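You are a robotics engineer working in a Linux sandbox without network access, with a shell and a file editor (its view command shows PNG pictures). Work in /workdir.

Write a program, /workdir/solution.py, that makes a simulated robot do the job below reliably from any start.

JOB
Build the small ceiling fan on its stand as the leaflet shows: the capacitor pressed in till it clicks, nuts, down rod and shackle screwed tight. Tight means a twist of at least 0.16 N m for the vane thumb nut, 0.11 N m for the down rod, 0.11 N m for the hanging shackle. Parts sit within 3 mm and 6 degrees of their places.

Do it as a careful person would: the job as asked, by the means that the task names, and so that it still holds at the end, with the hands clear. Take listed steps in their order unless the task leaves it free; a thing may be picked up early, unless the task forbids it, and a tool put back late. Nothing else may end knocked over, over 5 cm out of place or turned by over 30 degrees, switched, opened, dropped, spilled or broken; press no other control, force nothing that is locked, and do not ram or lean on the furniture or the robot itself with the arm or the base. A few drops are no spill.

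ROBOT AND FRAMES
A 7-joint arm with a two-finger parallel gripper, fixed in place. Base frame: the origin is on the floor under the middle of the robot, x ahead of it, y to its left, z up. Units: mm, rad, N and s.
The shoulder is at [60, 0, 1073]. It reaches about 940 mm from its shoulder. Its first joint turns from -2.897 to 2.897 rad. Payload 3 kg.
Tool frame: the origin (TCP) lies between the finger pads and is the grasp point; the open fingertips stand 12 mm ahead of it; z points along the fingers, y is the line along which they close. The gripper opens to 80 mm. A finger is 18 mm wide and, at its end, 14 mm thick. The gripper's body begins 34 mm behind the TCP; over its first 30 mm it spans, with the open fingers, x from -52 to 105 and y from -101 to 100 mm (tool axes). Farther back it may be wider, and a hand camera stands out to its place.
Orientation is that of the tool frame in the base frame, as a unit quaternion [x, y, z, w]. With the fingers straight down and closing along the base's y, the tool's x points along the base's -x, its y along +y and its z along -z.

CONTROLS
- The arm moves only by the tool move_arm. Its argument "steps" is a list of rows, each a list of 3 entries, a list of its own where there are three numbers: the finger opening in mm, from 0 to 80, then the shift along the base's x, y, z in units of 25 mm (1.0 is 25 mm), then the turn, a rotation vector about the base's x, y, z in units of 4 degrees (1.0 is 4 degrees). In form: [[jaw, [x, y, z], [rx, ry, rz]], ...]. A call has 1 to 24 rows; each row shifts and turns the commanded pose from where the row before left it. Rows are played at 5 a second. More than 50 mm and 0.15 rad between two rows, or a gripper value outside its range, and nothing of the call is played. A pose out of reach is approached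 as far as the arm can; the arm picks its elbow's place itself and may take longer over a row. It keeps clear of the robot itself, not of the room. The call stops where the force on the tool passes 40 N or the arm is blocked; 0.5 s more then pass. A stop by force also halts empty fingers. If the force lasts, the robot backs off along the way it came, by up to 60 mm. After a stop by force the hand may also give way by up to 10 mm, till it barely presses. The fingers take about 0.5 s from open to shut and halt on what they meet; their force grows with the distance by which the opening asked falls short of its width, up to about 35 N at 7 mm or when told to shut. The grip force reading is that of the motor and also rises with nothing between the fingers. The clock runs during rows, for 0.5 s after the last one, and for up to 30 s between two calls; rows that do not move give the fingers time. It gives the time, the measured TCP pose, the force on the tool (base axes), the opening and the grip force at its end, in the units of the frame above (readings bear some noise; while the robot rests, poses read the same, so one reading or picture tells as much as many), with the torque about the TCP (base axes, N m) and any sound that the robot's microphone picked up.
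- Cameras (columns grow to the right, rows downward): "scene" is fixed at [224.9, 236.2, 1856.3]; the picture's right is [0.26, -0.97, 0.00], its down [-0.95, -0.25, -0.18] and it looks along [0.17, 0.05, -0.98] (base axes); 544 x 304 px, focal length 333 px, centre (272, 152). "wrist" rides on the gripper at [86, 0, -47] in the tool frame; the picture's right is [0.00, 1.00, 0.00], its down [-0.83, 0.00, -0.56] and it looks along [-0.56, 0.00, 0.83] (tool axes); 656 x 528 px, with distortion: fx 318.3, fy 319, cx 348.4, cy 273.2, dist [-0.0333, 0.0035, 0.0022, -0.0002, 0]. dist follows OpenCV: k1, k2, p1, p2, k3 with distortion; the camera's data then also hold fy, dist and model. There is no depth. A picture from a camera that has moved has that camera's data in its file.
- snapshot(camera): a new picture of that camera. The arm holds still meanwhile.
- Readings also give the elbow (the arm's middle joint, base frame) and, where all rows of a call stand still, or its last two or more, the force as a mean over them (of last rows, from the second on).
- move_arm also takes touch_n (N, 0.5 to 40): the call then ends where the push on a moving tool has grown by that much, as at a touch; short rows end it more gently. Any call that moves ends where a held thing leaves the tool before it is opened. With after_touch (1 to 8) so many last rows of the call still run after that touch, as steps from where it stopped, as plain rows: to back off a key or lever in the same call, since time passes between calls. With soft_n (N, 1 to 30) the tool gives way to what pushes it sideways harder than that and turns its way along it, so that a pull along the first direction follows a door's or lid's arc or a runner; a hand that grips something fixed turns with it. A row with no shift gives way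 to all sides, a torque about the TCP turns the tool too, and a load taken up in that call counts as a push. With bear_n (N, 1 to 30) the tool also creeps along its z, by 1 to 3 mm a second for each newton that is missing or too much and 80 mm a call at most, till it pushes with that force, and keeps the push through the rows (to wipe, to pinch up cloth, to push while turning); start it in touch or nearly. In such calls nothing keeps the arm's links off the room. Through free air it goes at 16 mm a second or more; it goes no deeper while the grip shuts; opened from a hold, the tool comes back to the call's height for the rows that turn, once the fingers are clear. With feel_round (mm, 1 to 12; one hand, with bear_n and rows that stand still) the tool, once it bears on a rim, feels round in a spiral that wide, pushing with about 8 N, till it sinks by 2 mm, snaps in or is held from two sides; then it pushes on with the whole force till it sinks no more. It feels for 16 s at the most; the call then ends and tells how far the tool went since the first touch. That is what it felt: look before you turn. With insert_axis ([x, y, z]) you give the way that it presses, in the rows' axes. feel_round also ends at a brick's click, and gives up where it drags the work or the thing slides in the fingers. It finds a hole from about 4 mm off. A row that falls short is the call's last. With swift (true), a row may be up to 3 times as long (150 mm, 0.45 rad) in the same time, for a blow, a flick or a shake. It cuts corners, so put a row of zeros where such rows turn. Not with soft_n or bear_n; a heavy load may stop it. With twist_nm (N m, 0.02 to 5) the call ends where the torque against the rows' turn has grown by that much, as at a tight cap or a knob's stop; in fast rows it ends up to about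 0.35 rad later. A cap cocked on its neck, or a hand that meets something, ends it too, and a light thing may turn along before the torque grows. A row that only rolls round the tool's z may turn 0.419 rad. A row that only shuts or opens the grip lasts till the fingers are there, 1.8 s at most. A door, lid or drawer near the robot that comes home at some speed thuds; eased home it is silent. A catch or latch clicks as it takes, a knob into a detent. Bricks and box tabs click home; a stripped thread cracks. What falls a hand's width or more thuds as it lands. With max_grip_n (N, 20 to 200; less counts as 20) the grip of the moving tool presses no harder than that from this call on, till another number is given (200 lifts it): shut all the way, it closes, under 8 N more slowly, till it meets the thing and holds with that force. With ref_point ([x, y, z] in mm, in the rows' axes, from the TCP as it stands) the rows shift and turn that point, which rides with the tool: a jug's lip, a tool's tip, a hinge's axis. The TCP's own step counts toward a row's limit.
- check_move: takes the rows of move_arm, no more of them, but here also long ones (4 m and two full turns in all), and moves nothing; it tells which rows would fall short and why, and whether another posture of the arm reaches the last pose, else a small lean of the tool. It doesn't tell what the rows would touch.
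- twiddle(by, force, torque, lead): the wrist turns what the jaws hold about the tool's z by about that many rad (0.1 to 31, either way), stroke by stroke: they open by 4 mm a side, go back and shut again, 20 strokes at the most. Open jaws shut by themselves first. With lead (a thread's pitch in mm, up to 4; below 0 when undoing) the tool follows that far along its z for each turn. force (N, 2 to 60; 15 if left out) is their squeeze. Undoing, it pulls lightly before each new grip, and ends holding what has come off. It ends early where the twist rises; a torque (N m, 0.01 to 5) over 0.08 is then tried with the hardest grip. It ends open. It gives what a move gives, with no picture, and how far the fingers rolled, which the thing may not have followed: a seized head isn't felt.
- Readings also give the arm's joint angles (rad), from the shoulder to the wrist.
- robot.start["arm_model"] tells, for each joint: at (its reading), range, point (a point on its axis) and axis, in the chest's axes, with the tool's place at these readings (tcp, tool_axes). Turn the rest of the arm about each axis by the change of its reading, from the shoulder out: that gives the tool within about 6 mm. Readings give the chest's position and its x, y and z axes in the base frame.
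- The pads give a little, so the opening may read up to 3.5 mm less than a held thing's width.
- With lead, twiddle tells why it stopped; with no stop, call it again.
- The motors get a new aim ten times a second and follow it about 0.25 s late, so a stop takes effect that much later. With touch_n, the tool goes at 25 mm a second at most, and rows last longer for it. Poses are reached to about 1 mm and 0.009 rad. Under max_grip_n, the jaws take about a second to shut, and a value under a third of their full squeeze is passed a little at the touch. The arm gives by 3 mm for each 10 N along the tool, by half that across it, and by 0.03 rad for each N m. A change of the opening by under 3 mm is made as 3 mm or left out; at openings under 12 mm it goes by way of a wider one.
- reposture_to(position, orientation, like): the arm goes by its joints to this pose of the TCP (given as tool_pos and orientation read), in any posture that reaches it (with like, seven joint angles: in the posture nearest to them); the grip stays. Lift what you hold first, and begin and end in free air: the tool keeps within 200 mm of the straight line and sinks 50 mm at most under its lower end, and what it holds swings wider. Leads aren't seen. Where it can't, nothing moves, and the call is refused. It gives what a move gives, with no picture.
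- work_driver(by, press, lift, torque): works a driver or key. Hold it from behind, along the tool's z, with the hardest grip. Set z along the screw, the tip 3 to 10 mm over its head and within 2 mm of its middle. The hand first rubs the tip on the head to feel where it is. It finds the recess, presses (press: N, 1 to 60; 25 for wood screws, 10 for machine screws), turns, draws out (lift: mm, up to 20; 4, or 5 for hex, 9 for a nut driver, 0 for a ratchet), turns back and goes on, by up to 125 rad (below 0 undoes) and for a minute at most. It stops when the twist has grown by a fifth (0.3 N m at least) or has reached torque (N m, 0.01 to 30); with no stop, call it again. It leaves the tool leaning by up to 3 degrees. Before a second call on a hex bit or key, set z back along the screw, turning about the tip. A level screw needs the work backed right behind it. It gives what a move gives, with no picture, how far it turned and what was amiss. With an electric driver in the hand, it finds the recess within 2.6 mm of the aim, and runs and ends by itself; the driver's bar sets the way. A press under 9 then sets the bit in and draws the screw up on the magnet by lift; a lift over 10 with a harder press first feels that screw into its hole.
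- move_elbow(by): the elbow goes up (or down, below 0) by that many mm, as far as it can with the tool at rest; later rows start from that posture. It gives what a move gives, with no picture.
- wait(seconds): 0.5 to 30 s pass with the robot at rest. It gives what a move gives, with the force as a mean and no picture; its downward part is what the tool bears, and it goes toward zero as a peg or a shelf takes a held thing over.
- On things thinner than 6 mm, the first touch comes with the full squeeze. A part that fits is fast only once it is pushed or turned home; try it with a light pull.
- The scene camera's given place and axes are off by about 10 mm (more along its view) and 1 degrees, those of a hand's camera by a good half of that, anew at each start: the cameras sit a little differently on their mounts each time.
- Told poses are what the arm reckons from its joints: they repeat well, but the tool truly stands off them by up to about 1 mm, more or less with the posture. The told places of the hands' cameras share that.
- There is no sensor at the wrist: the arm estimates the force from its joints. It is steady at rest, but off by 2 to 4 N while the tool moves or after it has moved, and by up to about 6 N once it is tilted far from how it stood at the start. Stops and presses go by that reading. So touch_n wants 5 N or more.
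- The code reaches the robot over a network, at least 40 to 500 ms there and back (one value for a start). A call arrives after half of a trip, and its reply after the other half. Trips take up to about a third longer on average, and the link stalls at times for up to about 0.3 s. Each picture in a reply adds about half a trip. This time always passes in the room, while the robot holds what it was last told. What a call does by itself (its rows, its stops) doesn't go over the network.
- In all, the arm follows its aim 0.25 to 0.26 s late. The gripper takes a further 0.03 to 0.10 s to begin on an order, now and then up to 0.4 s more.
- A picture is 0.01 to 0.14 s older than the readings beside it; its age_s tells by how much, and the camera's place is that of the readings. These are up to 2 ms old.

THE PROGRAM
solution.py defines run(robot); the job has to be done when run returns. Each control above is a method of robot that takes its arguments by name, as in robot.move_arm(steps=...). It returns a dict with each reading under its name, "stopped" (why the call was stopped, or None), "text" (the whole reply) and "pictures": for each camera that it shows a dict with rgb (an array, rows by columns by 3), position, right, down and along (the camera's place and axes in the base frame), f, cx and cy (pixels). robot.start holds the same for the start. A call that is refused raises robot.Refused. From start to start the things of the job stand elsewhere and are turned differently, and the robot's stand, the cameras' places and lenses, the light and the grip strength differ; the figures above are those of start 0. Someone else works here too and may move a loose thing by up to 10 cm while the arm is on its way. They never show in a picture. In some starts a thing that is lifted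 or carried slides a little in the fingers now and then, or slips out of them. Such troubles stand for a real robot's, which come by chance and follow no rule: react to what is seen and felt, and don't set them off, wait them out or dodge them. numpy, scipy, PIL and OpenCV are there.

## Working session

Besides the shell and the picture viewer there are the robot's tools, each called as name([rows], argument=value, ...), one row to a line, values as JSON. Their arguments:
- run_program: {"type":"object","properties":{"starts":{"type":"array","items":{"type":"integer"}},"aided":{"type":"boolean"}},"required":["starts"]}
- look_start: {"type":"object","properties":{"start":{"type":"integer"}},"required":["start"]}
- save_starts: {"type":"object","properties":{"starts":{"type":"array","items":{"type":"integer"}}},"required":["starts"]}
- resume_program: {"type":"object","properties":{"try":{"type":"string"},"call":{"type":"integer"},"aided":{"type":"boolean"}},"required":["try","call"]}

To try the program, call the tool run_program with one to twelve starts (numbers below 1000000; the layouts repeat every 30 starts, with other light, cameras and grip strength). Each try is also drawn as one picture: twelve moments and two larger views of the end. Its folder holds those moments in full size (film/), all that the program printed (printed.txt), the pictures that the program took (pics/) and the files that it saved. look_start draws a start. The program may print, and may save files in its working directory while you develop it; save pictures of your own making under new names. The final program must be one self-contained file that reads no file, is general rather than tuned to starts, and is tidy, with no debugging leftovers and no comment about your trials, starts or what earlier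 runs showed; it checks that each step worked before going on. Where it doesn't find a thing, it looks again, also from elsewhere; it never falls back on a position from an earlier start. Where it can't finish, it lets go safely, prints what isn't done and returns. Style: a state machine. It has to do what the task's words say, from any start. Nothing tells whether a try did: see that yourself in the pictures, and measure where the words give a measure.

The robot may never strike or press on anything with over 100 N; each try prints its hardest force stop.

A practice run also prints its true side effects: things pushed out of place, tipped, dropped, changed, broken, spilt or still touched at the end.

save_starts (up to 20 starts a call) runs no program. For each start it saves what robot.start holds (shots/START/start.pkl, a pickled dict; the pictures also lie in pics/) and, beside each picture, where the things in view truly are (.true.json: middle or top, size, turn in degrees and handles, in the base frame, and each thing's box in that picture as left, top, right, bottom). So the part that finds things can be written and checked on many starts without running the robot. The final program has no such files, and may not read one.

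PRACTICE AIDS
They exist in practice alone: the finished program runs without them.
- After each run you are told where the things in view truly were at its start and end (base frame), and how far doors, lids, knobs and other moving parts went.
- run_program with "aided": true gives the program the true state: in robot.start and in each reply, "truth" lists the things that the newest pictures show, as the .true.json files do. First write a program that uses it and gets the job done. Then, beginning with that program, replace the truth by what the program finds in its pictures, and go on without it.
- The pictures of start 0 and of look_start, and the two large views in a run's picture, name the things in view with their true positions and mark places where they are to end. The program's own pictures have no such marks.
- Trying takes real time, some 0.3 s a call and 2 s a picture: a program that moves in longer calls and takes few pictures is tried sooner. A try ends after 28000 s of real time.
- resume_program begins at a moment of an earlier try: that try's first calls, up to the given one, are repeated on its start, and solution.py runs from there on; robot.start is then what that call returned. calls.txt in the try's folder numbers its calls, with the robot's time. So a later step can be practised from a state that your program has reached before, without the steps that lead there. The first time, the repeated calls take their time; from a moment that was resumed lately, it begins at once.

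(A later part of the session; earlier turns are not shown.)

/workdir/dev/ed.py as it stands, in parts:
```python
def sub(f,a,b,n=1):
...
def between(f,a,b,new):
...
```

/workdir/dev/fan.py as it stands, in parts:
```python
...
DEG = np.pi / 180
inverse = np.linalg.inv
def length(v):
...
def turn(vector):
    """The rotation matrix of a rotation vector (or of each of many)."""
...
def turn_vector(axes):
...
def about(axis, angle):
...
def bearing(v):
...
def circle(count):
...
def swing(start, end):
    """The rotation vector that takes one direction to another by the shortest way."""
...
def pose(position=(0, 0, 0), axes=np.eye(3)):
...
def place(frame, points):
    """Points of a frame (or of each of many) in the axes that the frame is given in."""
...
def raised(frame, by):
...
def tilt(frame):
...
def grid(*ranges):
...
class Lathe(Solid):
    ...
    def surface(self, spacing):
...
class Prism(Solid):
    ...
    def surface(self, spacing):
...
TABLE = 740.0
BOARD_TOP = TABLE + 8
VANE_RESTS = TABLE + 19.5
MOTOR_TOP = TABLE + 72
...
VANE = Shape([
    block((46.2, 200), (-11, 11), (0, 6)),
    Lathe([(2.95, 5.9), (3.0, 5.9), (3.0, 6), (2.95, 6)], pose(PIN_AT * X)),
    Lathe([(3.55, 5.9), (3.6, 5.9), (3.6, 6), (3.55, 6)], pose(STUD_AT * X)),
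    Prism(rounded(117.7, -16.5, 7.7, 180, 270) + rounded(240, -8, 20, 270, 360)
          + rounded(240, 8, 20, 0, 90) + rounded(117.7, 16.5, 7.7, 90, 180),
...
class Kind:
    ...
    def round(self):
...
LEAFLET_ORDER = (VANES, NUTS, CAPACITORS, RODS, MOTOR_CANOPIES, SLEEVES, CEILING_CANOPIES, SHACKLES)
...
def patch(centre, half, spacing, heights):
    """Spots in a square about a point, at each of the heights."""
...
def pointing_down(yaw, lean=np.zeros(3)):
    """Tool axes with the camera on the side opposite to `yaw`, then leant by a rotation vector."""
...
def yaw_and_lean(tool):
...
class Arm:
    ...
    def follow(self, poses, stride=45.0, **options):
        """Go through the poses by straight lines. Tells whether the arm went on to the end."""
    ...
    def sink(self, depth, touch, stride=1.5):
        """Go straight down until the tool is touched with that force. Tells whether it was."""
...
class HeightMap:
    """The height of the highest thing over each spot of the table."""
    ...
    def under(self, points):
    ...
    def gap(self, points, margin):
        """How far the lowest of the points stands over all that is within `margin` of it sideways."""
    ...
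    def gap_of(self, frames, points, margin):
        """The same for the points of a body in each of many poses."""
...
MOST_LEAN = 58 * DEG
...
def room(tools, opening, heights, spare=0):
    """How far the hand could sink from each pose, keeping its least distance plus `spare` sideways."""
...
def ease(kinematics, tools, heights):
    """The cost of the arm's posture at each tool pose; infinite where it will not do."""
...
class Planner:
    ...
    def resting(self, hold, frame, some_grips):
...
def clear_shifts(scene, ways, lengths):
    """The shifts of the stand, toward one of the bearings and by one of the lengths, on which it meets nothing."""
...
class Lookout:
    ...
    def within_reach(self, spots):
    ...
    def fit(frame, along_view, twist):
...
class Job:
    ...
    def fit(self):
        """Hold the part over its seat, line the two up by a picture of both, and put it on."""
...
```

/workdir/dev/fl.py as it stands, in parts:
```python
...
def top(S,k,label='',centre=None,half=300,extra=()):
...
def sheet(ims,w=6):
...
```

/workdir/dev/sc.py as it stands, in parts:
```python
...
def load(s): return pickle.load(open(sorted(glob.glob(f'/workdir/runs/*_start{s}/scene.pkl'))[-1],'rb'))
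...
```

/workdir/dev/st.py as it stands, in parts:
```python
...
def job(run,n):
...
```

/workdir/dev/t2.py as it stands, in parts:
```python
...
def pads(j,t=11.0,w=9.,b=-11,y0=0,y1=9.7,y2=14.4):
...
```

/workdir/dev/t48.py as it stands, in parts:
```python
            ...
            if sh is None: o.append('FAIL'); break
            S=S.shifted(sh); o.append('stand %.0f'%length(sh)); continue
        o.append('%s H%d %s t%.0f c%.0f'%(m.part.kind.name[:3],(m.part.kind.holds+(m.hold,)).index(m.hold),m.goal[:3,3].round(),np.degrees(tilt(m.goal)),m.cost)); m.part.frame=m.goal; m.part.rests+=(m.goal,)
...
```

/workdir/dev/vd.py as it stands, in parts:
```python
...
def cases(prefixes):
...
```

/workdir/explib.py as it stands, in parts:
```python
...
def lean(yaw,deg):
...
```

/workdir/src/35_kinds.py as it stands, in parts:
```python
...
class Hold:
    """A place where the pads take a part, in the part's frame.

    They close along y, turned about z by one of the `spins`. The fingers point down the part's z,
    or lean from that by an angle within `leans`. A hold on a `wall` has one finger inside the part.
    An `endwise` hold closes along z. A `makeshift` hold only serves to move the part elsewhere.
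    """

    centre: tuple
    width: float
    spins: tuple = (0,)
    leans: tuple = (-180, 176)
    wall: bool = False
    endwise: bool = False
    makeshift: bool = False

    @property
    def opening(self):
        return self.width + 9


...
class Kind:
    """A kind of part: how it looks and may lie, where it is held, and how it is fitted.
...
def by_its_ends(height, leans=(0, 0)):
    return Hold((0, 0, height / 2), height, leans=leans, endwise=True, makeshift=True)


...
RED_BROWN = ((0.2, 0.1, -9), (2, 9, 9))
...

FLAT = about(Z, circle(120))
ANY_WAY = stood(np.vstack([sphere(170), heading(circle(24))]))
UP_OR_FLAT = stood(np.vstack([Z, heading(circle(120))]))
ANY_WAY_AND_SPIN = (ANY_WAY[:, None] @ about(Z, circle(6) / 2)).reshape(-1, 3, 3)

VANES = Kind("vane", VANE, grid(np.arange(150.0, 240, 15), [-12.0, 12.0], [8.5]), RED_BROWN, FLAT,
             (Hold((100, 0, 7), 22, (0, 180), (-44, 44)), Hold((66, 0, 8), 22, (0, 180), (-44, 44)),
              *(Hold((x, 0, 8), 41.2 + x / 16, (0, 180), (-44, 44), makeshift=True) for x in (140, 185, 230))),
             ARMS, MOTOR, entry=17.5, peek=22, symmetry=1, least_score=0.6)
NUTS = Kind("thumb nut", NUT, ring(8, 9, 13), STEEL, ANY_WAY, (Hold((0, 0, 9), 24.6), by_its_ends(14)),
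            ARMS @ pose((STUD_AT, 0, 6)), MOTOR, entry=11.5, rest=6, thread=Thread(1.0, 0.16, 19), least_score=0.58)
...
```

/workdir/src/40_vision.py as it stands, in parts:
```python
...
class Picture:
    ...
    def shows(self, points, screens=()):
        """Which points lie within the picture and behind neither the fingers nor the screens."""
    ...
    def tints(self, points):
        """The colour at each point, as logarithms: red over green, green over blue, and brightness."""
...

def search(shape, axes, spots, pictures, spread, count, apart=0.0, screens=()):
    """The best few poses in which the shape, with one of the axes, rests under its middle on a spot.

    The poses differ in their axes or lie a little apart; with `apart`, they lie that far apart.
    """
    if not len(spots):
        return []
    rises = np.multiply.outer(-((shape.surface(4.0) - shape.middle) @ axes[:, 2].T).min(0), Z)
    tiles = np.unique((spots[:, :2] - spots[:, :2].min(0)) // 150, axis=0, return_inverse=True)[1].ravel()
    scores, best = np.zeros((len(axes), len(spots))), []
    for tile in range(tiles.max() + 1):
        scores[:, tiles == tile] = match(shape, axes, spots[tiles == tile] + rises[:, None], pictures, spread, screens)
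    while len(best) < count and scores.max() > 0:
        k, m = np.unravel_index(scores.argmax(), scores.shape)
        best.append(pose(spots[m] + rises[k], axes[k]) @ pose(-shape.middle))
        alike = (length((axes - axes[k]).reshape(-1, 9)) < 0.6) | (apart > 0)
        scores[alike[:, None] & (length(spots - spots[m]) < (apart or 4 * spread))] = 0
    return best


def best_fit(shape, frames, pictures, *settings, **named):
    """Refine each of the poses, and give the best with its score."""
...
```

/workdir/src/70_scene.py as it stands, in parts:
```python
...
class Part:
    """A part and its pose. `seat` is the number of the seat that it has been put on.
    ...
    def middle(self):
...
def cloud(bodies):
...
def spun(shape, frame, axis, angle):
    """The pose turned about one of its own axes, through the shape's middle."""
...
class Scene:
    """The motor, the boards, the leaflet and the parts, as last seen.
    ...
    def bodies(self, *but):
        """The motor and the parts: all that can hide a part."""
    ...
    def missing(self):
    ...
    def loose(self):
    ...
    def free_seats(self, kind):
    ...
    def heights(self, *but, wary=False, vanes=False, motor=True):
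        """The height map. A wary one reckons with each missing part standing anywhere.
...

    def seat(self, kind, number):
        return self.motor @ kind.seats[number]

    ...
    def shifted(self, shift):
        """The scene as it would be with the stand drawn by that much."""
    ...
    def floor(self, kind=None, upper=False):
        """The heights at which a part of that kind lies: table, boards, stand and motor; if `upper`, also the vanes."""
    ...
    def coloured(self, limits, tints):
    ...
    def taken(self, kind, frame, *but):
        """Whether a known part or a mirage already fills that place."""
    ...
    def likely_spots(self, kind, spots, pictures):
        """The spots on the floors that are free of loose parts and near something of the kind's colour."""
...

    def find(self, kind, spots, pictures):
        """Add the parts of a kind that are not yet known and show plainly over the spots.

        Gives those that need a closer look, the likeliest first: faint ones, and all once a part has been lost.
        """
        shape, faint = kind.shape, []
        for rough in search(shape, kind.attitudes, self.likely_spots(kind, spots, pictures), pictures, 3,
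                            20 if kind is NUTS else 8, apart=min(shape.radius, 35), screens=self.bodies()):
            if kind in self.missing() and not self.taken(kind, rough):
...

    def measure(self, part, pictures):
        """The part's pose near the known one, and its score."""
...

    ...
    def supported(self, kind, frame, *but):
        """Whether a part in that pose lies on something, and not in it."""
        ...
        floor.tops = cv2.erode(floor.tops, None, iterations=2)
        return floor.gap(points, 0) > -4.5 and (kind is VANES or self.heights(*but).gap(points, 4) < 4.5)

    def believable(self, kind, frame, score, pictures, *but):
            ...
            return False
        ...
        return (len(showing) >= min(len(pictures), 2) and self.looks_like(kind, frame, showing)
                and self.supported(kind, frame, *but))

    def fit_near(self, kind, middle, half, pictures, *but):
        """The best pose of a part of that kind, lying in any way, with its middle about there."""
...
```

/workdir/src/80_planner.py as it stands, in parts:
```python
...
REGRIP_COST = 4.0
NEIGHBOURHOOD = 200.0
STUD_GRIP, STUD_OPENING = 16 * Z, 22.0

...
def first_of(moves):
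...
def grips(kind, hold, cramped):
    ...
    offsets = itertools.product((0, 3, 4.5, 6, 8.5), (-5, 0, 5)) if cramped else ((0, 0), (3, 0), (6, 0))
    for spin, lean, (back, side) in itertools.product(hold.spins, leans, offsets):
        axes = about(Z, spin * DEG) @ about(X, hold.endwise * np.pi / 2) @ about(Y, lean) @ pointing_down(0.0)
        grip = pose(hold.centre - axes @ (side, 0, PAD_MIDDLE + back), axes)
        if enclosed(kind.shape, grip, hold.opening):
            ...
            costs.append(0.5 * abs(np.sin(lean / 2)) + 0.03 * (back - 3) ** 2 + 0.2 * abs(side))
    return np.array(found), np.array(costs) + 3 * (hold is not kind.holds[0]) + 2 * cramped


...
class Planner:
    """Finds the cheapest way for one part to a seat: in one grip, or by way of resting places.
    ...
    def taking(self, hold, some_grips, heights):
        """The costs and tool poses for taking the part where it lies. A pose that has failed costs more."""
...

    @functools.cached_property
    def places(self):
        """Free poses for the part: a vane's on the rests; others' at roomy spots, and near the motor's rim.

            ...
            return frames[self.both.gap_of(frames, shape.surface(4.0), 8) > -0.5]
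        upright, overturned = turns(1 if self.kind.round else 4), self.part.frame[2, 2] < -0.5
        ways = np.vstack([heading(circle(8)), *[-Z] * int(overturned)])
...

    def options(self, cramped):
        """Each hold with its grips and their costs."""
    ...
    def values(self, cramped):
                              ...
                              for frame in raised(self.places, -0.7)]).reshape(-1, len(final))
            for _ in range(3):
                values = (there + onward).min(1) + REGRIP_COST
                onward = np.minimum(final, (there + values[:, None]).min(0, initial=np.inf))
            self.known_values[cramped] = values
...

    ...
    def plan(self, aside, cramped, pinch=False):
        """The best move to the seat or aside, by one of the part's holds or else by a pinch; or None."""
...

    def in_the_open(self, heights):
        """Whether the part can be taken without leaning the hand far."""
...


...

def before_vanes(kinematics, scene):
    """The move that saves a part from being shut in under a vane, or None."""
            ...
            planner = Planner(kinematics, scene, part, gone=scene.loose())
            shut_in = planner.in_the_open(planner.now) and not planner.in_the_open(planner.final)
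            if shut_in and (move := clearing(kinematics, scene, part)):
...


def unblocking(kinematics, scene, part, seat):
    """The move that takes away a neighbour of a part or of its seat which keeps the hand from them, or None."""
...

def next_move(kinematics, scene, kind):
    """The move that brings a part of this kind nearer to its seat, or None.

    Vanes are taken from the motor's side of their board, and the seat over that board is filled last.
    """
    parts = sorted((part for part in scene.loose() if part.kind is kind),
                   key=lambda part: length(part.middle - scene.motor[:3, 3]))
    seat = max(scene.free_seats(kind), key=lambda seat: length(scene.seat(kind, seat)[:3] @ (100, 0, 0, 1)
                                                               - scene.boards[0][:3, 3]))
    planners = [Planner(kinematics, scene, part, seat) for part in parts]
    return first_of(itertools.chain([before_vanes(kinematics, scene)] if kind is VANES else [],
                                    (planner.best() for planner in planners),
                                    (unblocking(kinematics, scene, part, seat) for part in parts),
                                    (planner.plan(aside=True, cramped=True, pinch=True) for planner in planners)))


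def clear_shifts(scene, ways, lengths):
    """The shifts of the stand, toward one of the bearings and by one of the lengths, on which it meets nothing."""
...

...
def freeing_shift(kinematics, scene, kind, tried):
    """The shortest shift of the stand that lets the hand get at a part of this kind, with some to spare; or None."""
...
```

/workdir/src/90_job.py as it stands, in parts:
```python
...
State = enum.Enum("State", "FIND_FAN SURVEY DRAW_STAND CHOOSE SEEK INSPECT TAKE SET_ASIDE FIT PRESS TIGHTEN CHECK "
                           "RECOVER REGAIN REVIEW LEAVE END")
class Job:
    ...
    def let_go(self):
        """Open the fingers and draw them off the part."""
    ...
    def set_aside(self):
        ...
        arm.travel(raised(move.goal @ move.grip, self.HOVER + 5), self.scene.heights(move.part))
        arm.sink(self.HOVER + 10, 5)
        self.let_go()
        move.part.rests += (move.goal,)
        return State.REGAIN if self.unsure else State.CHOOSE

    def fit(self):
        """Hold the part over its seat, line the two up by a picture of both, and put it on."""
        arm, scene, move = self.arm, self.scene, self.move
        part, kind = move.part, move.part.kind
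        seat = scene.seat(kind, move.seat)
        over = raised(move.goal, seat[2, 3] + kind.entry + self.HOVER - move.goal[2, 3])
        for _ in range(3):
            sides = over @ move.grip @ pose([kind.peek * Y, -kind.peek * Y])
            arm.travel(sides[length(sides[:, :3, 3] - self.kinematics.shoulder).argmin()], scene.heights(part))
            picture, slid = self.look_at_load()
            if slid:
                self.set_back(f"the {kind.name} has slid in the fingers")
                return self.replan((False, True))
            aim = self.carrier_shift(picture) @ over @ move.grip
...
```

```bash
cd /workdir/dev; cat ed.py; grep -n "endwise" ../src/*.py; cp -r ../src /tmp/src_026; cat > e1.py <<'E'
from ed import *
sub('35_kinds.py','''    They close along y, turned about z by one of the `spins`. The fingers point down the part's z,
    or lean from that by an angle within `leans`. A hold on a `wall` has one finger inside the part.
    An `endwise` hold closes along z. A `makeshift` hold only serves to move the part elsewhere.
''','''    They close along y, turned about z by one of the `spins` and about x by one of the `rolls`. The
    fingers point down the part's z, or lean from that by an angle within `leans`. A hold on a `wall`
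    has one finger inside the part. A `makeshift` hold only serves to move the part elsewhere.
''')
sub('35_kinds.py','''    wall: bool = False
    endwise: bool = False
''','''    rolls: tuple = (0,)
    wall: bool = False
''')
sub('35_kinds.py','leans=leans, endwise=True,','leans=leans, rolls=(90,),')
sub('35_kinds.py','''FLAT = about(Z, circle(120))
''','''FLAT = about(Z, circle(120))
SLANTED = np.concatenate([FLAT[::2] @ about(Y, pitch * DEG) @ about(X, roll)
                          for pitch in (-16, 0, 16) for roll in (0, np.pi)])
''')
between('35_kinds.py','VANES = Kind(','NUTS = Kind(','''VANES = Kind("vane", VANE, grid(np.arange(150.0, 240, 15), [-16.0, 16.0], [8.5]), RED_BROWN, FLAT,
             (Hold((100, 0, 7), 22, (0, 180), (-44, 44)), Hold((66, 0, 8), 22, (0, 180), (-44, 44)),
              *(Hold((x, 0, 7), 22, (0, 180), (-32, 32), (-22, -11, 11, 22), makeshift=True) for x in (100, 66)),
              Hold((66, 0, -1), 22, (0, 180), (-48, 48), (165, 180, 195), makeshift=True),
              *(Hold((x, 0, 8), 41.2 + x / 16, (0, 180), (-44, 44), makeshift=True) for x in (140, 185, 230))),
             ARMS, MOTOR, entry=17.5, peek=22, symmetry=1, least_score=0.6)
''')
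sub('40_vision.py','''def search(shape, axes, spots, pictures, spread, count, apart=0.0, screens=()):
    """The best few poses in which the shape, with one of the axes, rests under its middle on a spot.
''','''def search(shape, axes, spots, pictures, spread, count, apart=0.0, screens=(), resting=True):
    """The best few poses of the shape, with one of the axes, `resting` on a spot or else with its middle there.
''')
sub('40_vision.py','axes[:, 2].T).min(0), Z)','axes[:, 2].T).min(0), Z) * resting')
between('70_scene.py','    def find(self, kind','    def measure(self','''    def lying(self, kind, spots, pictures):
        """Fits of unknown parts of a kind that lie on a floor."""
        shape = kind.shape
        for rough in search(shape, kind.attitudes, self.likely_spots(kind, spots, pictures), pictures, 3,
                            20 if kind is NUTS else 8, apart=min(shape.radius, 35), screens=self.bodies()):
            if kind in self.missing() and not self.taken(kind, rough):
                yield self.fit_near(kind, place(rough, shape.middle), 6, pictures)
        if kind is VANES and kind in self.missing():
            yield from self.fallen_vanes(spots[::2], pictures)

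    def fallen_vanes(self, spots, pictures):
        """Fits of vanes that lie across other things: at any height and slant where two pictures show their colour."""
        known, middles = HeightMap(cloud(self.bodies()[1:]), 0.0), []
        for level in np.arange(TABLE + 8, MOTOR_TOP + 35, 12):
            probes = spots * (1, 1, 0) + level * Z
            votes = sum(self.coloured(VANES.tints, view.tints(probes)) & view.shows(probes) for view in pictures)
            likely = HeightMap([probes[(votes > 1) & (np.abs(known.under(probes) - level) > 20)]])
            middles.append(probes[likely.gap(probes[:, None], 12) < 1])
        for rough in search(VANE, SLANTED, np.vstack(middles), pictures, 5, 6, apart=35, resting=False):
            yield best_fit(VANE, spun(VANE, rough, X, np.array([0, -30, 30, 180]) * DEG), pictures,
                           screens=self.bodies(), reaches=(10, 8, 5, 3, 2))

    def find(self, kind, spots, pictures):
        """Add the parts of a kind that are not yet known and show plainly over the spots.

        Gives those that need a closer look, the likeliest first: faint ones, and all once a part has been lost.
        """
        faint = []
        for frame, score in self.lying(kind, spots, pictures):
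            if kind in self.missing() and not self.lost_at and self.believable(kind, frame, score - 0.1, pictures):
                self.parts.append(Part(kind, frame))
            elif self.believable(kind, frame, score + 0.1, pictures):
                faint.append((frame, score))
        return [Part(kind, frame) for frame, _ in sorted(faint, key=lambda fit: -fit[1])]

''')
sub('70_scene.py','''        return floor.gap(points, 0) > -4.5 and (kind is VANES or self.heights(*but).gap(points, 4) < 4.5)
''','''        return floor.gap(points, 0) > -4.5 and self.heights(*but).gap(points, 4) < 4.5
''')
sub('70_scene.py','''                and self.supported(kind, frame, *but))
''','''                and (kind is VANES or self.supported(kind, frame, *but)))
''')
sub('80_planner.py','''    for spin, lean, (back, side) in itertools.product(hold.spins, leans, offsets):
        axes = about(Z, spin * DEG) @ about(X, hold.endwise * np.pi / 2) @ about(Y, lean) @ pointing_down(0.0)
''','''    for spin, roll, lean, (back, side) in itertools.product(hold.spins, hold.rolls, leans, offsets):
        axes = about(Z, spin * DEG) @ about(X, roll * DEG) @ about(Y, lean) @ pointing_down(0.0)
''')
sub('80_planner.py','''    return np.array(found), np.array(costs) + 3 * (hold is not kind.holds[0]) + 2 * cramped
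''','''    return np.array(found), np.array(costs) + 3 * (hold is not kind.holds[0]) + 2 * cramped
''')
between('80_planner.py','    @functools.cached_property\n    def places','        upright, overturned =','''    def lanes(self):
        """Poses for a vane on its free rests, flat or a little rolled. An overturned one lies so or stands on its tip."""
        lanes = self.scene.boards[0] @ pose([(-150, y, VANE_RESTS - BOARD_TOP) for y in (-85, 0, 85)])
        lanes, overturned = lanes[self.both.gap_of(lanes, VANE.surface(4.0), 8) > -0.8], self.part.frame[2, 2] < 0
        attitudes = spun(VANE, pose(), X, (np.array([0, -15, 15]) + 180 * overturned) * DEG)
        on_tip = pose(VANE_TIP, about(Y, STEEP)) @ pose(-VANE_TIP)
        frames = (lanes[:, None] @ np.concatenate([attitudes, [on_tip][:overturned] or attitudes[:0]])).reshape(-1, 4, 4)
        return raised(frames, 0.3 - self.both.gap_of(frames, VANE.surface(4.0), 0))

    @functools.cached_property
    def places(self):
        """Free poses for the part: a vane's on the rests; others' at roomy spots, and near the motor's rim.

        There the hand can lean with its camera downward, which it takes to turn a small part upright.
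        """
        shape, scene = self.kind.shape, self.scene
        if self.kind is VANES:
            return self.lanes()
''')
sub('80_planner.py','''                values = (there + onward).min(1) + REGRIP_COST
''','''                values = np.where(ready, 0, (there + onward).min(1)) + REGRIP_COST
''')
sub('80_planner.py','''            for _ in range(3):
                values =''','''            ready = (self.places[:, 2, 2] > 0) & (self.kind is VANES)
            for _ in range(3):
                values =''')
sub('80_planner.py','''STUD_GRIP, STUD_OPENING''','''VANE_TIP, STEEP = np.array([260, 0, 7.0]), 78 * DEG
STUD_GRIP, STUD_OPENING''')
E
python e1.py; cd ..; python build.py dev/wrap.py; cat dev/fz.py
```

```text
def sub(f,a,b,n=1):
    f='/workdir/src/'+f; s=open(f).read(); assert s.count(a)>=1,(f,a); open(f,'w').write(s.replace(a,b,n))
def between(f,a,b,new):
    f='/workdir/src/'+f; s=open(f).read(); i=s.index(a); j=s.index(b,i); open(f,'w').write(s[:i]+new+s[j:])
../src/35_kinds.py:9:    An `endwise` hold closes along z. A `makeshift` hold only serves to move the part elsewhere.
../src/35_kinds.py:17:    endwise: bool = False
../src/35_kinds.py:73:    return Hold((0, 0, height / 2), height, leans=leans, endwise=True, makeshift=True)
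../src/80_planner.py:54:        axes = about(Z, spin * DEG) @ about(X, hold.endwise * np.pi / 2) @ about(Y, lean) @ pointing_down(0.0)
import sys,time,pickle,numpy as np,fan as F
B=pickle.load(open('/workdir/dev/bases.pkl','rb')); KN={k.name:k for k in F.LEAFLET_ORDER}
def scene(s):
    c=B[s]; S=F.Scene()
    for a in ('motor','boards','pegs','leaflets','table','clutter'): setattr(S,a,c[a])
    S.parts=[F.Part(KN[n],f.copy()) for n,f in c['parts']]; return S,c['kin']
def drop(S,p,rng,goal):
    k=p.kind; H=S.heights(p); fl=S.floor(upper=True); pts=k.shape.surface(4.)
    for _ in range(500):
        c=p.middle+(goal-p.middle)*rng.random()+rng.normal(0,25,3)
        w=rng.choice(3,p={F.NUTS:(.4,.5,.1),F.CAPACITORS:(.05,.05,.9),F.RODS:(0,0,1),F.MOTOR_CANOPIES:(.8,0,.2),F.SLEEVES:(.4,0,.6),F.CEILING_CANOPIES:(.5,.5,0),F.SHACKLES:(0,0,1),F.VANES:(1,0,0)}[k])
        ax=F.stood([F.Z,-F.Z,F.heading(rng.random()*6.28)][w]) if w else F.about(F.Z,rng.random()*6.28)
        if k is F.VANES: ax=F.about(F.Z,rng.normal(0,.4))@p.frame[:3,:3]
        f=F.pose(c,ax)@F.pose(-k.shape.middle); f=F.raised(f,-fl.gap(F.place(f,pts),0))
        q=F.place(f,pts); m=F.place(f,k.shape.middle)
        if H.gap(q,2)>-.5 and np.ptp(fl.under(q))<(13 if k.shape.radius>40 else 1) and F.length((m-F.np.array([60,0,0]))[:2])>450: p.frame=f; return 'DROP(%.0f,%.0f,%.0f t%.0f)'%(*m,np.degrees(F.tilt(f)))
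    return 'nodrop'
def play(s,seed=None,hook=None):
    S,K=scene(s); t=time.time(); rng=np.random.default_rng(seed)
    sh=F.nearer_place(K,S); S.move_motor(F.pose(sh)@S.motor); out=['shift %.0f'%F.length(sh)]
    for k in F.LEAFLET_ORDER:
        n=0; dropped=seed is None or rng.random()<.3
        while S.free_seats(k) and any(p.kind is k for p in S.loose()):
            m=F.next_move(K,S,k); n+=1
            if m is None and S.free_seats(F.RODS) and n<8:
                sh=F.freeing_shift(K,S,k,[])
                if sh is not None:
                    out.append('STAND %.0f'%F.length(sh)); T=S.shifted(sh)
                    for _ in range(3):
                        m=F.next_move(K,T,k)
                        if m is None: break
                        m.part.frame=m.goal; m.part.rests+=(m.goal,)
                        if F.next_move(K,S,k): break
            if m is None or n>10:
                out.append('**FAIL %s**'%k.name)
                if hook: hook(S,K,k)
                S.parts=[p for p in S.parts if p.kind is not k or p.seat is not None]; break
            p=m.part; lean=lambda T:np.degrees(F.length(F.yaw_and_lean(T)[1]))
            if not dropped and m.seat is not None and rng.random()<(.4 if len(S.free_seats(k))>1 else 1):
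                dropped=True; out.append(p.kind.name[:3]+drop(S,p,rng,m.goal[:3,3])); continue
            if m.seat is None or m.cost>6 or max(lean(m.tool),lean(m.goal@m.grip))>30:
                out.append('%s%s%s %.0f/%.0f'%(p.kind.name[:3],'' if m.hold is p.kind.holds[0] else 'H%d'%(p.kind.holds+(m.hold,)).index(m.hold),'' if m.seat is not None else '>(%.0f,%.0f,%.0f t%.0f)'%(*F.place(m.goal,p.kind.shape.middle),np.degrees(F.tilt(m.goal))),lean(m.tool),lean(m.goal@m.grip)))
            p.seat=m.seat; p.rests+=(m.goal,); p.frame=m.goal if m.seat is None else S.seat(p.kind,m.seat)
    print(s,seed,'%.0fs'%(time.time()-t),' | '.join(out),flush=True)
if __name__=='__main__':
    part,seed=int(sys.argv[1]),(int(sys.argv[2]) if len(sys.argv)>2 else None)
    for s in sorted(B)[part::2]: play(s,None if seed is None else seed*100+s)
```

```bash
cd /workdir/dev; cat > e1.py <<'E'
from ed import *
between('80_planner.py','    def lanes(self):','    @functools.cached_property\n    def places','''    def lanes(self):
        """Poses for a vane on its free rests, flat or a little rolled. An overturned one may also stand on its tip."""
        lanes = self.scene.boards[0] @ pose([(-150, y, VANE_RESTS - BOARD_TOP) for y in (-85, 0, 85)])
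        lanes = lanes[self.both.gap_of(lanes, VANE.surface(4.0), 8) > -0.8]
        attitudes = spun(VANE, pose(), X, np.array([0, -15, 15]) * DEG)
        if self.part.frame[2, 2] < 0:
            attitudes = [*spun(VANE, attitudes, X, np.pi), pose(VANE_TIP, about(Y, STEEP)) @ pose(-VANE_TIP)]
        frames = (lanes[:, None] @ np.array(attitudes)).reshape(-1, 4, 4)
        return raised(frames, 0.3 - self.both.gap_of(frames, VANE.surface(4.0), 0))

''')
between('80_planner.py','    def in_the_open(self','def before_vanes','''    def openness(self, heights):
        """2 if the part can be taken without leaning the hand far, 1 if only by leaning it, else 0."""
        takings = (self.taking(hold, some, heights) for hold, some, _ in self.options(False))
        return max((np.isfinite(cost) * (1 + (tilt(tools) > 150 * DEG))).max() for cost, tools in takings)

    def pinching(self):
        return self.plan(aside=True, cramped=True, pinch=True)


def clearing(kinematics, scene, part, waiting=None):
    """The move that gets a part out of the way, or None."""
    planner = Planner(kinematics, scene, part, waiting=waiting)
    return planner.plan(aside=True, cramped=False) or planner.plan(aside=True, cramped=True) or planner.pinching()


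''')
sub('80_planner.py','shut_in = planner.in_the_open(planner.now) and not planner.in_the_open(planner.final)','shut_in = planner.openness(planner.final) < max(planner.openness(planner.now), 1)')
between('80_planner.py','def next_move(','def clear_shifts','''def next_move(kinematics, scene, kind):
    """The move that brings a part of this kind nearer to its seat, or None.

    Parts that lie on top and near the motor come first. The seat over the vanes' board is filled last.
    """
    parts = sorted((part for part in scene.loose() if part.kind is kind),
                   key=lambda part: (scene.covered(part), length(part.middle - scene.motor[:3, 3])))
    seat = max(scene.free_seats(kind), key=lambda seat: length(scene.seat(kind, seat)[:3] @ (100, 0, 0, 1)
                                                               - scene.boards[0][:3, 3]))
    planners = [Planner(kinematics, scene, part, seat) for part in parts]
    ways = (Planner.best, lambda planner: unblocking(kinematics, scene, planner.part, seat), Planner.pinching)
    if kind is VANES:
        return before_vanes(kinematics, scene) or first_of(way(planner) for planner in planners for way in ways)
    return first_of(way(planner) for way in ways for planner in planners)


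''')
sub('70_scene.py','''    def seat(self, kind, number):''','''    def covered(self, part):
        """Whether another loose part lies over it."""
        others = HeightMap(cloud((other.kind.shape, other.frame) for other in self.loose() if other is not part))
        points = place(part.frame, part.kind.shape.surface(4.0))
        return np.sum(others.under(points) > points[:, 2] + 10) > 20

    def seat(self, kind, number):''')
sub('90_job.py','''        arm.sink(self.HOVER + 10, 5)
        self.let_go()
        move.part.rests += (move.goal,)
        return State.REGAIN if self.unsure else State.CHOOSE
''','''        arm.sink(self.HOVER + 10, 5)
        if move.part.kind is VANES and np.isclose(tilt(move.goal), STEEP):
            self.lay_down()
        self.let_go()
        move.part.rests += (move.goal,)
        return State.REGAIN if self.unsure else State.CHOOSE

    def lay_down(self):
        """Swing a vane that stands on its tip down onto its rests, right side up. It turns between the pads."""
        arm, move = self.arm, self.move
        tip, held, start = place(move.goal, VANE_TIP), move.hold.centre[0] * X + 3 * Z, move.goal @ move.grip
        shares = np.linspace(0.1, 1, 10)[:, None]
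        tips = tip + shares ** 8 * (VANE_RESTS + 1 + VANE_TIP[2] - tip[2]) * Z
        vanes = pose(tips, turn(-shares * STEEP * move.goal[:3, 1])) @ pose(-tip) @ move.goal
        axes = turn(shares ** 2 * swing(start[:3, 2], -Z)) @ start[:3, :3]
        arm.follow(pose(place(vanes, held[None])[:, 0], axes) @ pose(-place(inverse(move.grip), held)), 8.0)
        move.grip = inverse(vanes[-1]) @ arm.tool
''')
E
python e1.py; cd ..; python build.py dev/wrap.py; cd dev; cat > t53.py <<'E'
from vd import *
import time,sys
out=[]
for run,n,S,P,T in cases(sys.argv[1:]):
    j=job(run,n); K=j.kinematics; t0=time.time()
    S.parts=[p for p in S.parts]
    faint=S.find(VANES,j.lookout.within_reach(patch(S.lost_at[-1],210,4,[TABLE])),P)
    print(run,n,[(t['centre'],t.get('tilt')) for t in T],'->',[(p.middle.round().tolist(),round(np.degrees(tilt(p.frame)))) for p in faint],'%.0fs'%(time.time()-t0))
    for p in faint:
        if VANES in S.missing() and not S.taken(VANES,p.frame): S.parts.append(p)
    out.append(dict(run=run,n=n,kin=K,scene={a:getattr(S,a) for a in('motor','boards','pegs','leaflets','table','clutter')},parts=[(p.kind.name,p.frame,p.seat) for p in S.parts]))
pickle.dump(out,open('vcases_%s.pkl'%sys.argv[1],'wb'))
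E
cat > t54.py <<'E'
from st import *
import sys,time
KN={k.name:k for k in LEAFLET_ORDER}
def vcase(c):
    S=Scene()
    for a,v in c['scene'].items(): setattr(S,a,v)
    S.parts=[Part(KN[n],f.copy(),s) for n,f,s in c['parts']]; return S,c['kin']
def play(S,K,k=VANES):
    o=[]; lean=lambda T:np.degrees(length(yaw_and_lean(T)[1]))
    for n in range(9):
        if not [p for p in S.loose() if p.kind is k]: break
        freed=S.drawn.any() and next_move(K,S.shifted(-S.drawn),k)
        m=None if freed else next_move(K,S,k)
        if m is None:
            sh=-S.drawn if S.drawn.any() else freeing_shift(K,S,k,[])
            if sh is None: o.append('FAIL'); break
            S=S.shifted(sh); o.append('stand %.0f'%length(sh)); continue
        o.append('%s(%.0f,%.0f) H%d %.0f/%.0f %s c%.0f'%(m.part.kind.name[:3],*m.part.middle[:2],(m.part.kind.holds+(m.hold,)).index(m.hold),lean(m.tool),lean(m.goal@m.grip),'seat' if m.seat is not None else 't%.0f'%np.degrees(tilt(m.goal)),m.cost)); m.part.frame=m.goal; m.part.rests+=(m.goal,)
        if m.seat is not None: m.part.seat=m.seat; m.part.frame=S.seat(k,m.seat)
        elif m.part.kind is VANES and m.goal[2,2]>0:
            L=S.boards[0]@pose([(-150,y,VANE_RESTS-BOARD_TOP) for y in(-85,0,85)]); m.part.frame=L[length(place(L,VANE_TIP[None])[:,0]-place(m.goal,VANE_TIP)).argmin()]
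    return ' | '.join(o)
if __name__=='__main__':
    for c in pickle.load(open(sys.argv[1],'rb'))[int(sys.argv[2])::2]:
        t=time.time(); r=play(*vcase(c)); print(c['run'],c['n'],'%.0fs'%(time.time()-t),r,flush=True)
E
export OMP_NUM_THREADS=1; (python fz.py 0 > f0n.txt; python fz.py 1 > f1n.txt) & python t53.py 026; python t54.py vcases_026.pkl 0; python t54.py vcases_026.pkl 1; wait
```

```text
026_start45 63 [([511.0, 469.0, 825.0], 17)] -> [([511.0, 469.0, 824.0], 17)] 15s
026_start47 130 [([549.0, 354.0, 826.0], 7)] -> [] 14s
026_start47 246 [([364.0, 527.0, 755.0], 7)] -> [([363.0, 527.0, 755.0], 7), ([363.0, 527.0, 755.0], 7), ([363.0, 527.0, 755.0], 7)] 15s
026_start47 315 [([380.0, 285.0, 820.0], 5)] -> [([379.0, 285.0, 820.0], 5)] 12s
026_start47 583 [([339.0, 528.0, 762.0], 5), ([380.0, 286.0, 818.0], 0)] -> [([338.0, 528.0, 762.0], 5), ([338.0, 528.0, 762.0], 5), ([378.0, 286.0, 818.0], 0)] 12s
026_start49 65 [([387.0, 513.0, 755.0], 6)] -> [([387.0, 513.0, 754.0], 6), ([387.0, 513.0, 754.0], 6)] 18s
026_start49 140 [([303.0, 587.0, 766.0], 0)] -> [([303.0, 587.0, 766.0], 1), ([303.0, 587.0, 766.0], 0)] 16s
026_start49 217 [([408.0, 635.0, 755.0], 7)] -> [([408.0, 635.0, 754.0], 6), ([408.0, 635.0, 754.0], 6), ([408.0, 635.0, 754.0], 6)] 13s
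026_start50 72 [([697.0, 422.0, 749.0], 21)] -> [([696.0, 422.0, 749.0], 20), ([695.0, 423.0, 754.0], 30)] 13s
026_start55 70 [([449.0, 449.0, 751.0], 170)] -> [([447.0, 448.0, 751.0], 171), ([447.0, 448.0, 752.0], 9), ([447.0, 448.0, 752.0], 169), ([428.0, 437.0, 749.0], 172)] 14s
026_start55 270 [([289.0, 529.0, 757.0], 17), ([449.0, 449.0, 751.0], 170)] -> [([287.0, 528.0, 757.0], 17), ([287.0, 528.0, 757.0], 17), ([447.0, 448.0, 751.0], 170), ([447.0, 448.0, 752.0], 13), ([470.0, 462.0, 756.0], 169), ([443.0, 449.0, 772.0], 15)] 13s
026_start83 137 [([420.0, 368.0, 818.0], 2)] -> [([420.0, 367.0, 818.0], 2), ([420.0, 367.0, 818.0], 2), ([419.0, 366.0, 810.0], 21)] 14s
026_start83 211 [([172.0, 643.0, 756.0], 10)] -> [([172.0, 642.0, 756.0], 10), ([172.0, 642.0, 756.0], 10)] 14s
026_start83 287 [([100.0, 688.0, 756.0], 9)] -> [([101.0, 687.0, 755.0], 9), ([101.0, 687.0, 755.0], 9)] 13s
026_start45 63 3s van(511,469) H0 17/0 seat c1 | van(258,610) H0 4/4 seat c1 | van(194,667) H0 4/4 seat c3
026_start47 246 5s van(363,527) H1 8/4 seat c7 | van(286,607) H0 8/8 seat c1
026_start47 583 4s van(378,286) H0 16/16 seat c2 | van(338,528) H0 15/12 seat c1
026_start49 140 1s van(303,587) H0 4/4 seat c3 | van(241,649) H0 8/8 seat c1
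026_start50 72 24s van(223,633) H0 0/0 seat c1 | van(164,695) H0 0/0 seat c5 | FAIL
026_start55 270 9s van(287,528) H3 20/21 t15 c12 | van(341,503) H0 0/0 seat c4 | FAIL
026_start83 211 1s van(172,642) H0 13/8 seat c4 | van(77,695) H0 4/4 seat c2
026_start47 130 3s van(344,545) H0 12/12 seat c1 | van(286,607) H0 0/0 seat c3
026_start47 315 4s van(379,285) H0 11/16 seat c2 | van(286,607) H0 8/8 seat c1
026_start49 65 1s van(387,513) H0 6/0 seat c3 | van(299,586) H0 4/4 seat c3 | van(241,649) H0 8/8 seat c1
026_start49 217 0s van(408,635) H0 6/0 seat c0
026_start55 70 11s van(277,559) H0 12/12 seat c1 | van(213,615) H0 0/0 seat c4 | FAIL
026_start83 137 7s thu(456,239) H2 27/21 t90 c17 | van(420,367) H1 30/28 seat c6 | van(139,636) H0 12/12 seat c1 | van(77,695) H0 4/4 seat c2
026_start83 287 0s van(101,687) H1 10/4 seat c7
```

```bash
cd /workdir/dev; export OMP_NUM_THREADS=1; cut -c1-150 f0n.txt f1n.txt | sort -n; cat > t55.py <<'E'
from t54 import *
from fl import top,sheet
C=pickle.load(open('vcases_026.pkl','rb')); ims=[]
for c in C:
    if (c['run'],c['n']) not in (('026_start50',72),('026_start55',70)): continue
    S,K=vcase(c); p=S.parts[-1]; P=Planner(K,S,p); print(c['run'],p.middle,np.degrees(turn_vector((inverse(pose(axes=about(Z,bearing(p.frame[:3,0]))))@p.frame)[:3,:3])).round(), 'bar',place(p.frame,np.array([[66,-11,0],[66,11,0],[66,11,6],[66,-11,6],[100,-11,0],[100,11,0]]))[:,2].round(1))
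    for cr in (False,True):
      for i,(h,g,cost) in enumerate(P.options(cr)):
        T=p.frame@g; live=(-T[:,2,2]>np.cos(MOST_LEAN))
        if not live.any(): continue
        r=room(T[live],h.opening,P.now); f,_=P.taking(h,g,P.now); e=ease(K,T[live],P.now)
        print('  ',cr,i,len(g),live.sum(),'room max %.1f'%r.max(),'n room',(r>=0).sum(),'ease ok',np.isfinite(e).sum(),'takeable',np.isfinite(f).sum())
    print(len(P.places))
    im=top(S,VANES,c['run'],S.motor[:3,3],360); ims.append(cv2.resize(im,None,fx=2,fy=2,interpolation=cv2.INTER_NEAREST))
sheet(ims,2)
E
python t55.py
```

```text
0 None 14s shift 0 | mot>(774,-30,774 t0) 4/4 | thu 13/44 | cap>(586,183,758 t90) 26/26 | cap 46/44 | sha 46/56
1 None 8s shift 0 | cap>(692,-108,750 t90) 10/10 | cap 46/44 | sha 34/56
2 None 10s shift 0 | thu>(621,428,819 t0) 4/4 | vanH1 0/0 | thu 0/0 | mot>(497,246,774 t0) 12/12 | thu 32/32 | cap>(341,640,758 t90) 10/10 | cap>(516,
3 None 12s shift 0 | cap>(484,-340,758 t90) 6/6 | cap 46/44 | shaH3>(613,-486,773 t0) 31/54
4 None 8s shift 0 | sle>(301,582,763 t0) 0/0 | cap>(195,689,758 t90) 6/6 | cap>(588,397,830 t0) 34/56 | cei 16/36 | sha 38/52
5 None 12s shift 33 | dow>(509,314,825 t0) 20/20 | cap>(662,239,758 t90) 6/6 | cap>(596,440,830 t0) 34/56 | sha 42/48
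6 None 14s shift 0 | mot>(830,-13,774 t0) 8/8 | thu 28/28 | cap>(371,666,758 t90) 2/2 | cap>(597,415,830 t0) 34/56 | sha>(763,169,761 t90) 2/2 | sha 4
7 None 5s shift 0 | capH1>(291,671,758 t90) 15/0 | cap 46/44 | sha 46/44
8 None 8s shift 0 | dow>(674,95,833 t0) 12/12 | cei>(373,523,772 t0) 12/40 | cap>(147,480,758 t90) 26/26 | cap 46/44 | sha 42/48
9 None 12s shift 44 | thu 12/56 | cap>(609,275,758 t90) 2/2 | cap>(574,459,830 t0) 38/52 | shaH3>(766,216,773 t0) 31/43
10 None 5s shift 0 | cap>(514,323,830 t0) 34/56 | sle 34/56 | sha 42/48
11 None 12s shift 33 | mot>(514,292,774 t0) 12/12 | thu 32/32 | cap>(603,433,830 t0) 34/56 | sha 50/40
12 None 6s shift 0 | thu 18/36 | cap>(533,131,758 t90) 18/18 | cap>(528,339,830 t0) 34/56 | shaH2>(656,148,761 t90) 4/26 | sha 42/48
13 None 6s shift 0 | cap>(660,83,758 t90) 14/14 | cap 50/40 | cei 12/40 | sha 38/52
14 None 7s shift 33 | cap>(703,157,750 t90) 2/2 | cap 46/44 | sha>(653,157,753 t90) 1/14 | sha 42/48
15 None 9s shift 0 | thu 16/16 | thu 38/20 | mot>(507,224,774 t0) 16/16 | cei>(343,630,772 t0) 19/36 | cap>(657,79,758 t90) 22/22 | cap 34/56 | sha 42
16 None 7s shift 44 | cap>(630,228,758 t90) 2/2 | cap 50/40 | sha>(754,244,761 t90) 2/2 | sha 42/48
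17 None 9s shift 0 | thu>(600,341,819 t0) 4/4 | vanH1 16/16 | cap>(505,255,830 t0) 34/56 | sle 18/40 | cei 11/40 | sha>(778,-12,761 t90) 6/6 | sha 34/
18 None 7s shift 0 | thu>(591,325,761 t90) 18/18 | thu 46/44 | cap 38/52 | shaH2>(494,-309,761 t90) 16/14 | sha 42/48
19 None 6s shift 0 | thu 44/4 | cap>(353,670,758 t90) 2/2 | cap>(606,348,830 t0) 34/56 | sha 46/44
20 None 5s shift 0 | cap>(218,490,758 t90) 14/14 | cap 34/56 | sle 34/56 | cei 16/36 | sha 42/48
21 None 8s shift 33 | thu 24/24 | mot>(365,442,774 t0) 12/12 | thu 32/32 | cap>(376,666,758 t90) 2/2 | cap>(604,433,830 t0) 34/56 | sha 42/48
22 None 11s shift 0 | cap 54/36 | cei 16/40 | shaH3>(657,147,761 t90) 28/35 | sha 50/40
23 None 15s shift 0 | thu>(497,440,819 t0) 16/16 | thu>(402,527,819 t0) 20/20 | vanH1 8/8 | dow>(649,457,825 t0) 0/0 | capH1>(774,32,750 t90) 0/0 | ca
24 None 9s shift 0 | dow>(828,-146,825 t0) 12/12 | thu 19/36 | cap>(312,438,758 t90) 10/10 | cap>(598,333,830 t0) 34/56 | sha>(781,60,761 t90) 6/6 | s
25 None 5s shift 0 | thu 31/16 | cap>(532,60,758 t90) 42/42 | cap 42/48 | sha 34/56
26 None 6s shift 33 | mot>(814,-9,774 t0) 4/4 | thu 32/32 | cap>(639,166,758 t90) 22/22 | cap 46/44 | sha 42/48
27 None 5s shift 0 | cap>(776,-102,750 t90) 6/6 | cap 46/44 | sha 50/40
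28 None 6s shift 44 | cap>(323,544,758 t90) 10/10 | cap>(630,438,830 t0) 34/56 | sha 34/56
29 None 6s shift 0 | cap 48/44 | sle 37/56 | sha 38/56
026_start50 [696.35 422.39 748.68] [-20.  -0.  -0.] bar [746.8 739.4 745.  752.4 746.8 739.4]
   False 0 70 70 room max -74.4 n room 0 ease ok 52 takeable 0
   False 1 114 114 room max -68.1 n room 0 ease ok 76 takeable 0
   False 2 246 246 room max -35.5 n room 0 ease ok 206 takeable 0
   False 3 362 362 room max -33.3 n room 0 ease ok 277 takeable 0
   False 5 102 102 room max -54.7 n room 0 ease ok 54 takeable 0
   False 6 108 108 room max -78.6 n room 0 ease ok 38 takeable 0
   False 7 114 114 room max -29.1 n room 0 ease ok 8 takeable 0
   True 0 346 346 room max -70.0 n room 0 ease ok 201 takeable 0
   True 1 578 578 room max -65.7 n room 0 ease ok 382 takeable 0
   True 2 1063 1063 room max -32.8 n room 0 ease ok 805 takeable 0
   True 3 1826 1826 room max -30.1 n room 0 ease ok 1410 takeable 0
   True 5 535 535 room max -50.3 n room 0 ease ok 272 takeable 0
   True 6 556 556 room max -77.3 n room 0 ease ok 189 takeable 0
   True 7 579 579 room max -24.7 n room 0 ease ok 57 takeable 0
3
026_start55 [447.41 447.99 751.11] [172.  -1.   7.] bar [748.  751.  745.1 742.1 750.9 753.9]
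   False 4 367 367 room max 0.1 n room 2 ease ok 246 takeable 0
   True 4 1858 1858 room max 3.4 n room 65 ease ok 1273 takeable 19
4
```

View /workdir/view/a.png

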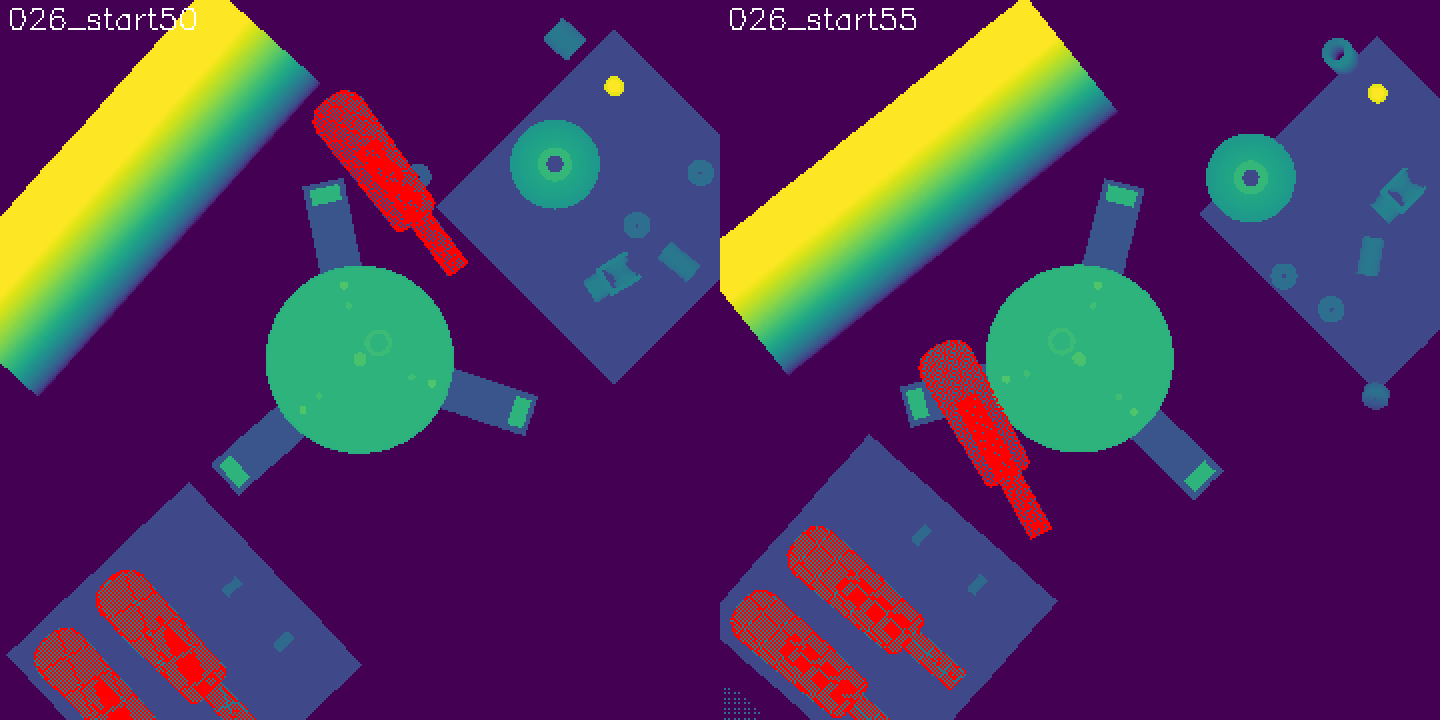

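```bash
cd /workdir/dev; export OMP_NUM_THREADS=1; cat > t55.py <<'E'
from t54 import *
C=pickle.load(open('vcases_026.pkl','rb')); ims=[]
for c in C:
    if (c['run'],c['n'])==('026_start50',72):
        S,K=vcase(c); S.parts=[p for p in S.parts if p.kind is not VANES or p is S.parts[-1]] ; t=time.time(); print('shift',freeing_shift(K,S,VANES,[]),time.time()-t, [s.round() for s in clear_shifts(S,circle(18),np.arange(12,97,12)) if length(s)>70])
    if (c['run'],c['n'])!=('026_start55',70): continue
    S,K=vcase(c); p=S.parts[-1]; P=Planner(K,S,p)
    for cr in (False,True):
        h,g,cost=P.options(cr)[4]; f,_=P.taking(h,g,P.now); print(cr,'values',P.values(cr))
        for fr in P.places:
            r,T=P.resting(h,fr,g); T=fr@g; live=-T[:,2,2]>np.cos(MOST_LEAN)
            print('   t%.0f'%np.degrees(tilt(fr)),place(fr,VANE.middle).round(),'live',live.sum(),'ok',np.isfinite(r).sum(),'both',np.isfinite(r+f).sum(),'room',room(T[live],h.opening,P.both).max() if live.any() else None,'ease',np.isfinite(ease(K,T[live],P.both)).sum() if live.any() else None)
E
python t55.py
```

```text
shift None 16.010246753692627 [array([-55., -46.,   0.]), array([-64., -54.,   0.]), array([-74., -62.,   0.])]
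False values [inf inf inf  4.]
   t180 [341. 503. 763.] live 367 ok 61 both 0 room 17.902735 ease 214
   t165 [341. 503. 763.] live 367 ok 59 both 0 room 17.662012 ease 277
   t165 [341. 503. 767.] live 367 ok 59 both 0 room 21.110437 ease 195
   t78 [396. 566. 853.] live 36 ok 9 both 0 room 168.26257 ease 9
True values [inf inf inf  4.]
   t180 [341. 503. 763.] live 1858 ok 318 both 4 room 20.402735 ease 1094
   t165 [341. 503. 763.] live 1858 ok 306 both 4 room 20.162012 ease 1413
   t165 [341. 503. 767.] live 1858 ok 306 both 0 room 23.610437 ease 994
   t78 [396. 566. 853.] live 180 ok 45 both 0 room 173.7771 ease 45
```

```bash
cd /workdir/dev; export OMP_NUM_THREADS=1; cat > t55.py <<'E'
from t54 import *
C=pickle.load(open('vcases_026.pkl','rb')); ims=[]
for c in C:
    if (c['run'],c['n'])!=('026_start55',70): continue
    S,K=vcase(c); p=S.parts[-1]; P=Planner(K,S,p)
    h,g,cost=P.options(False)[4]
    lean=np.degrees(np.arcsin(g[:,0,2])).round(); cam=g[:,0,0]>0
    for name,fr in(('flat',P.places[0]),('steep',P.places[-1])):
      T=fr@g; r=room(T,h.opening,P.both); e=ease(K,T,P.both); lv=np.abs(T[:,2,1])<.1
      for cm in(0,1):
        print(name,'cam',cm,[(int(l),round(r[k].max()),round(e[k].min(),1)) for l in (-48,-44,-40,-36,-32,-24,24,32,36,40,44,48) if (k:=(lean==l)&(cam==cm)&lv).any()])
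E
python t55.py
```

```text
flat cam 0 [(-40, 13, np.float64(1.1)), (-36, 13, np.float64(0.9)), (-32, 14, np.float64(0.7)), (-24, 15, np.float64(0.4)), (24, 15, np.float64(inf)), (32, 14, np.float64(inf)), (36, 7, np.float64(3.6)), (40, -1, np.float64(3.7)), (44, -9, np.float64(inf)), (48, -17, np.float64(inf))]
flat cam 1 [(-24, 15, np.float64(0.8)), (24, 15, np.float64(inf)), (32, 14, np.float64(inf)), (36, 13, np.float64(2.9)), (40, 13, np.float64(3.1)), (44, 12, np.float64(inf)), (48, 12, np.float64(inf))]
steep cam 0 [(-40, 2, np.float64(inf)), (-36, 4, np.float64(inf)), (-32, 6, np.float64(inf)), (-24, 26, np.float64(inf)), (24, 122, np.float64(4.4)), (32, 141, np.float64(3.7)), (36, 151, np.float64(3.3)), (40, 160, np.float64(3.0)), (44, 165, np.float64(3.4)), (48, 168, np.float64(3.2))]
steep cam 1 [(-24, 32, np.float64(inf)), (24, 87, np.float64(6.5)), (32, 99, np.float64(inf)), (36, 104, np.float64(inf)), (40, 108, np.float64(5.2)), (44, 114, np.float64(inf)), (48, 118, np.float64(inf))]
```

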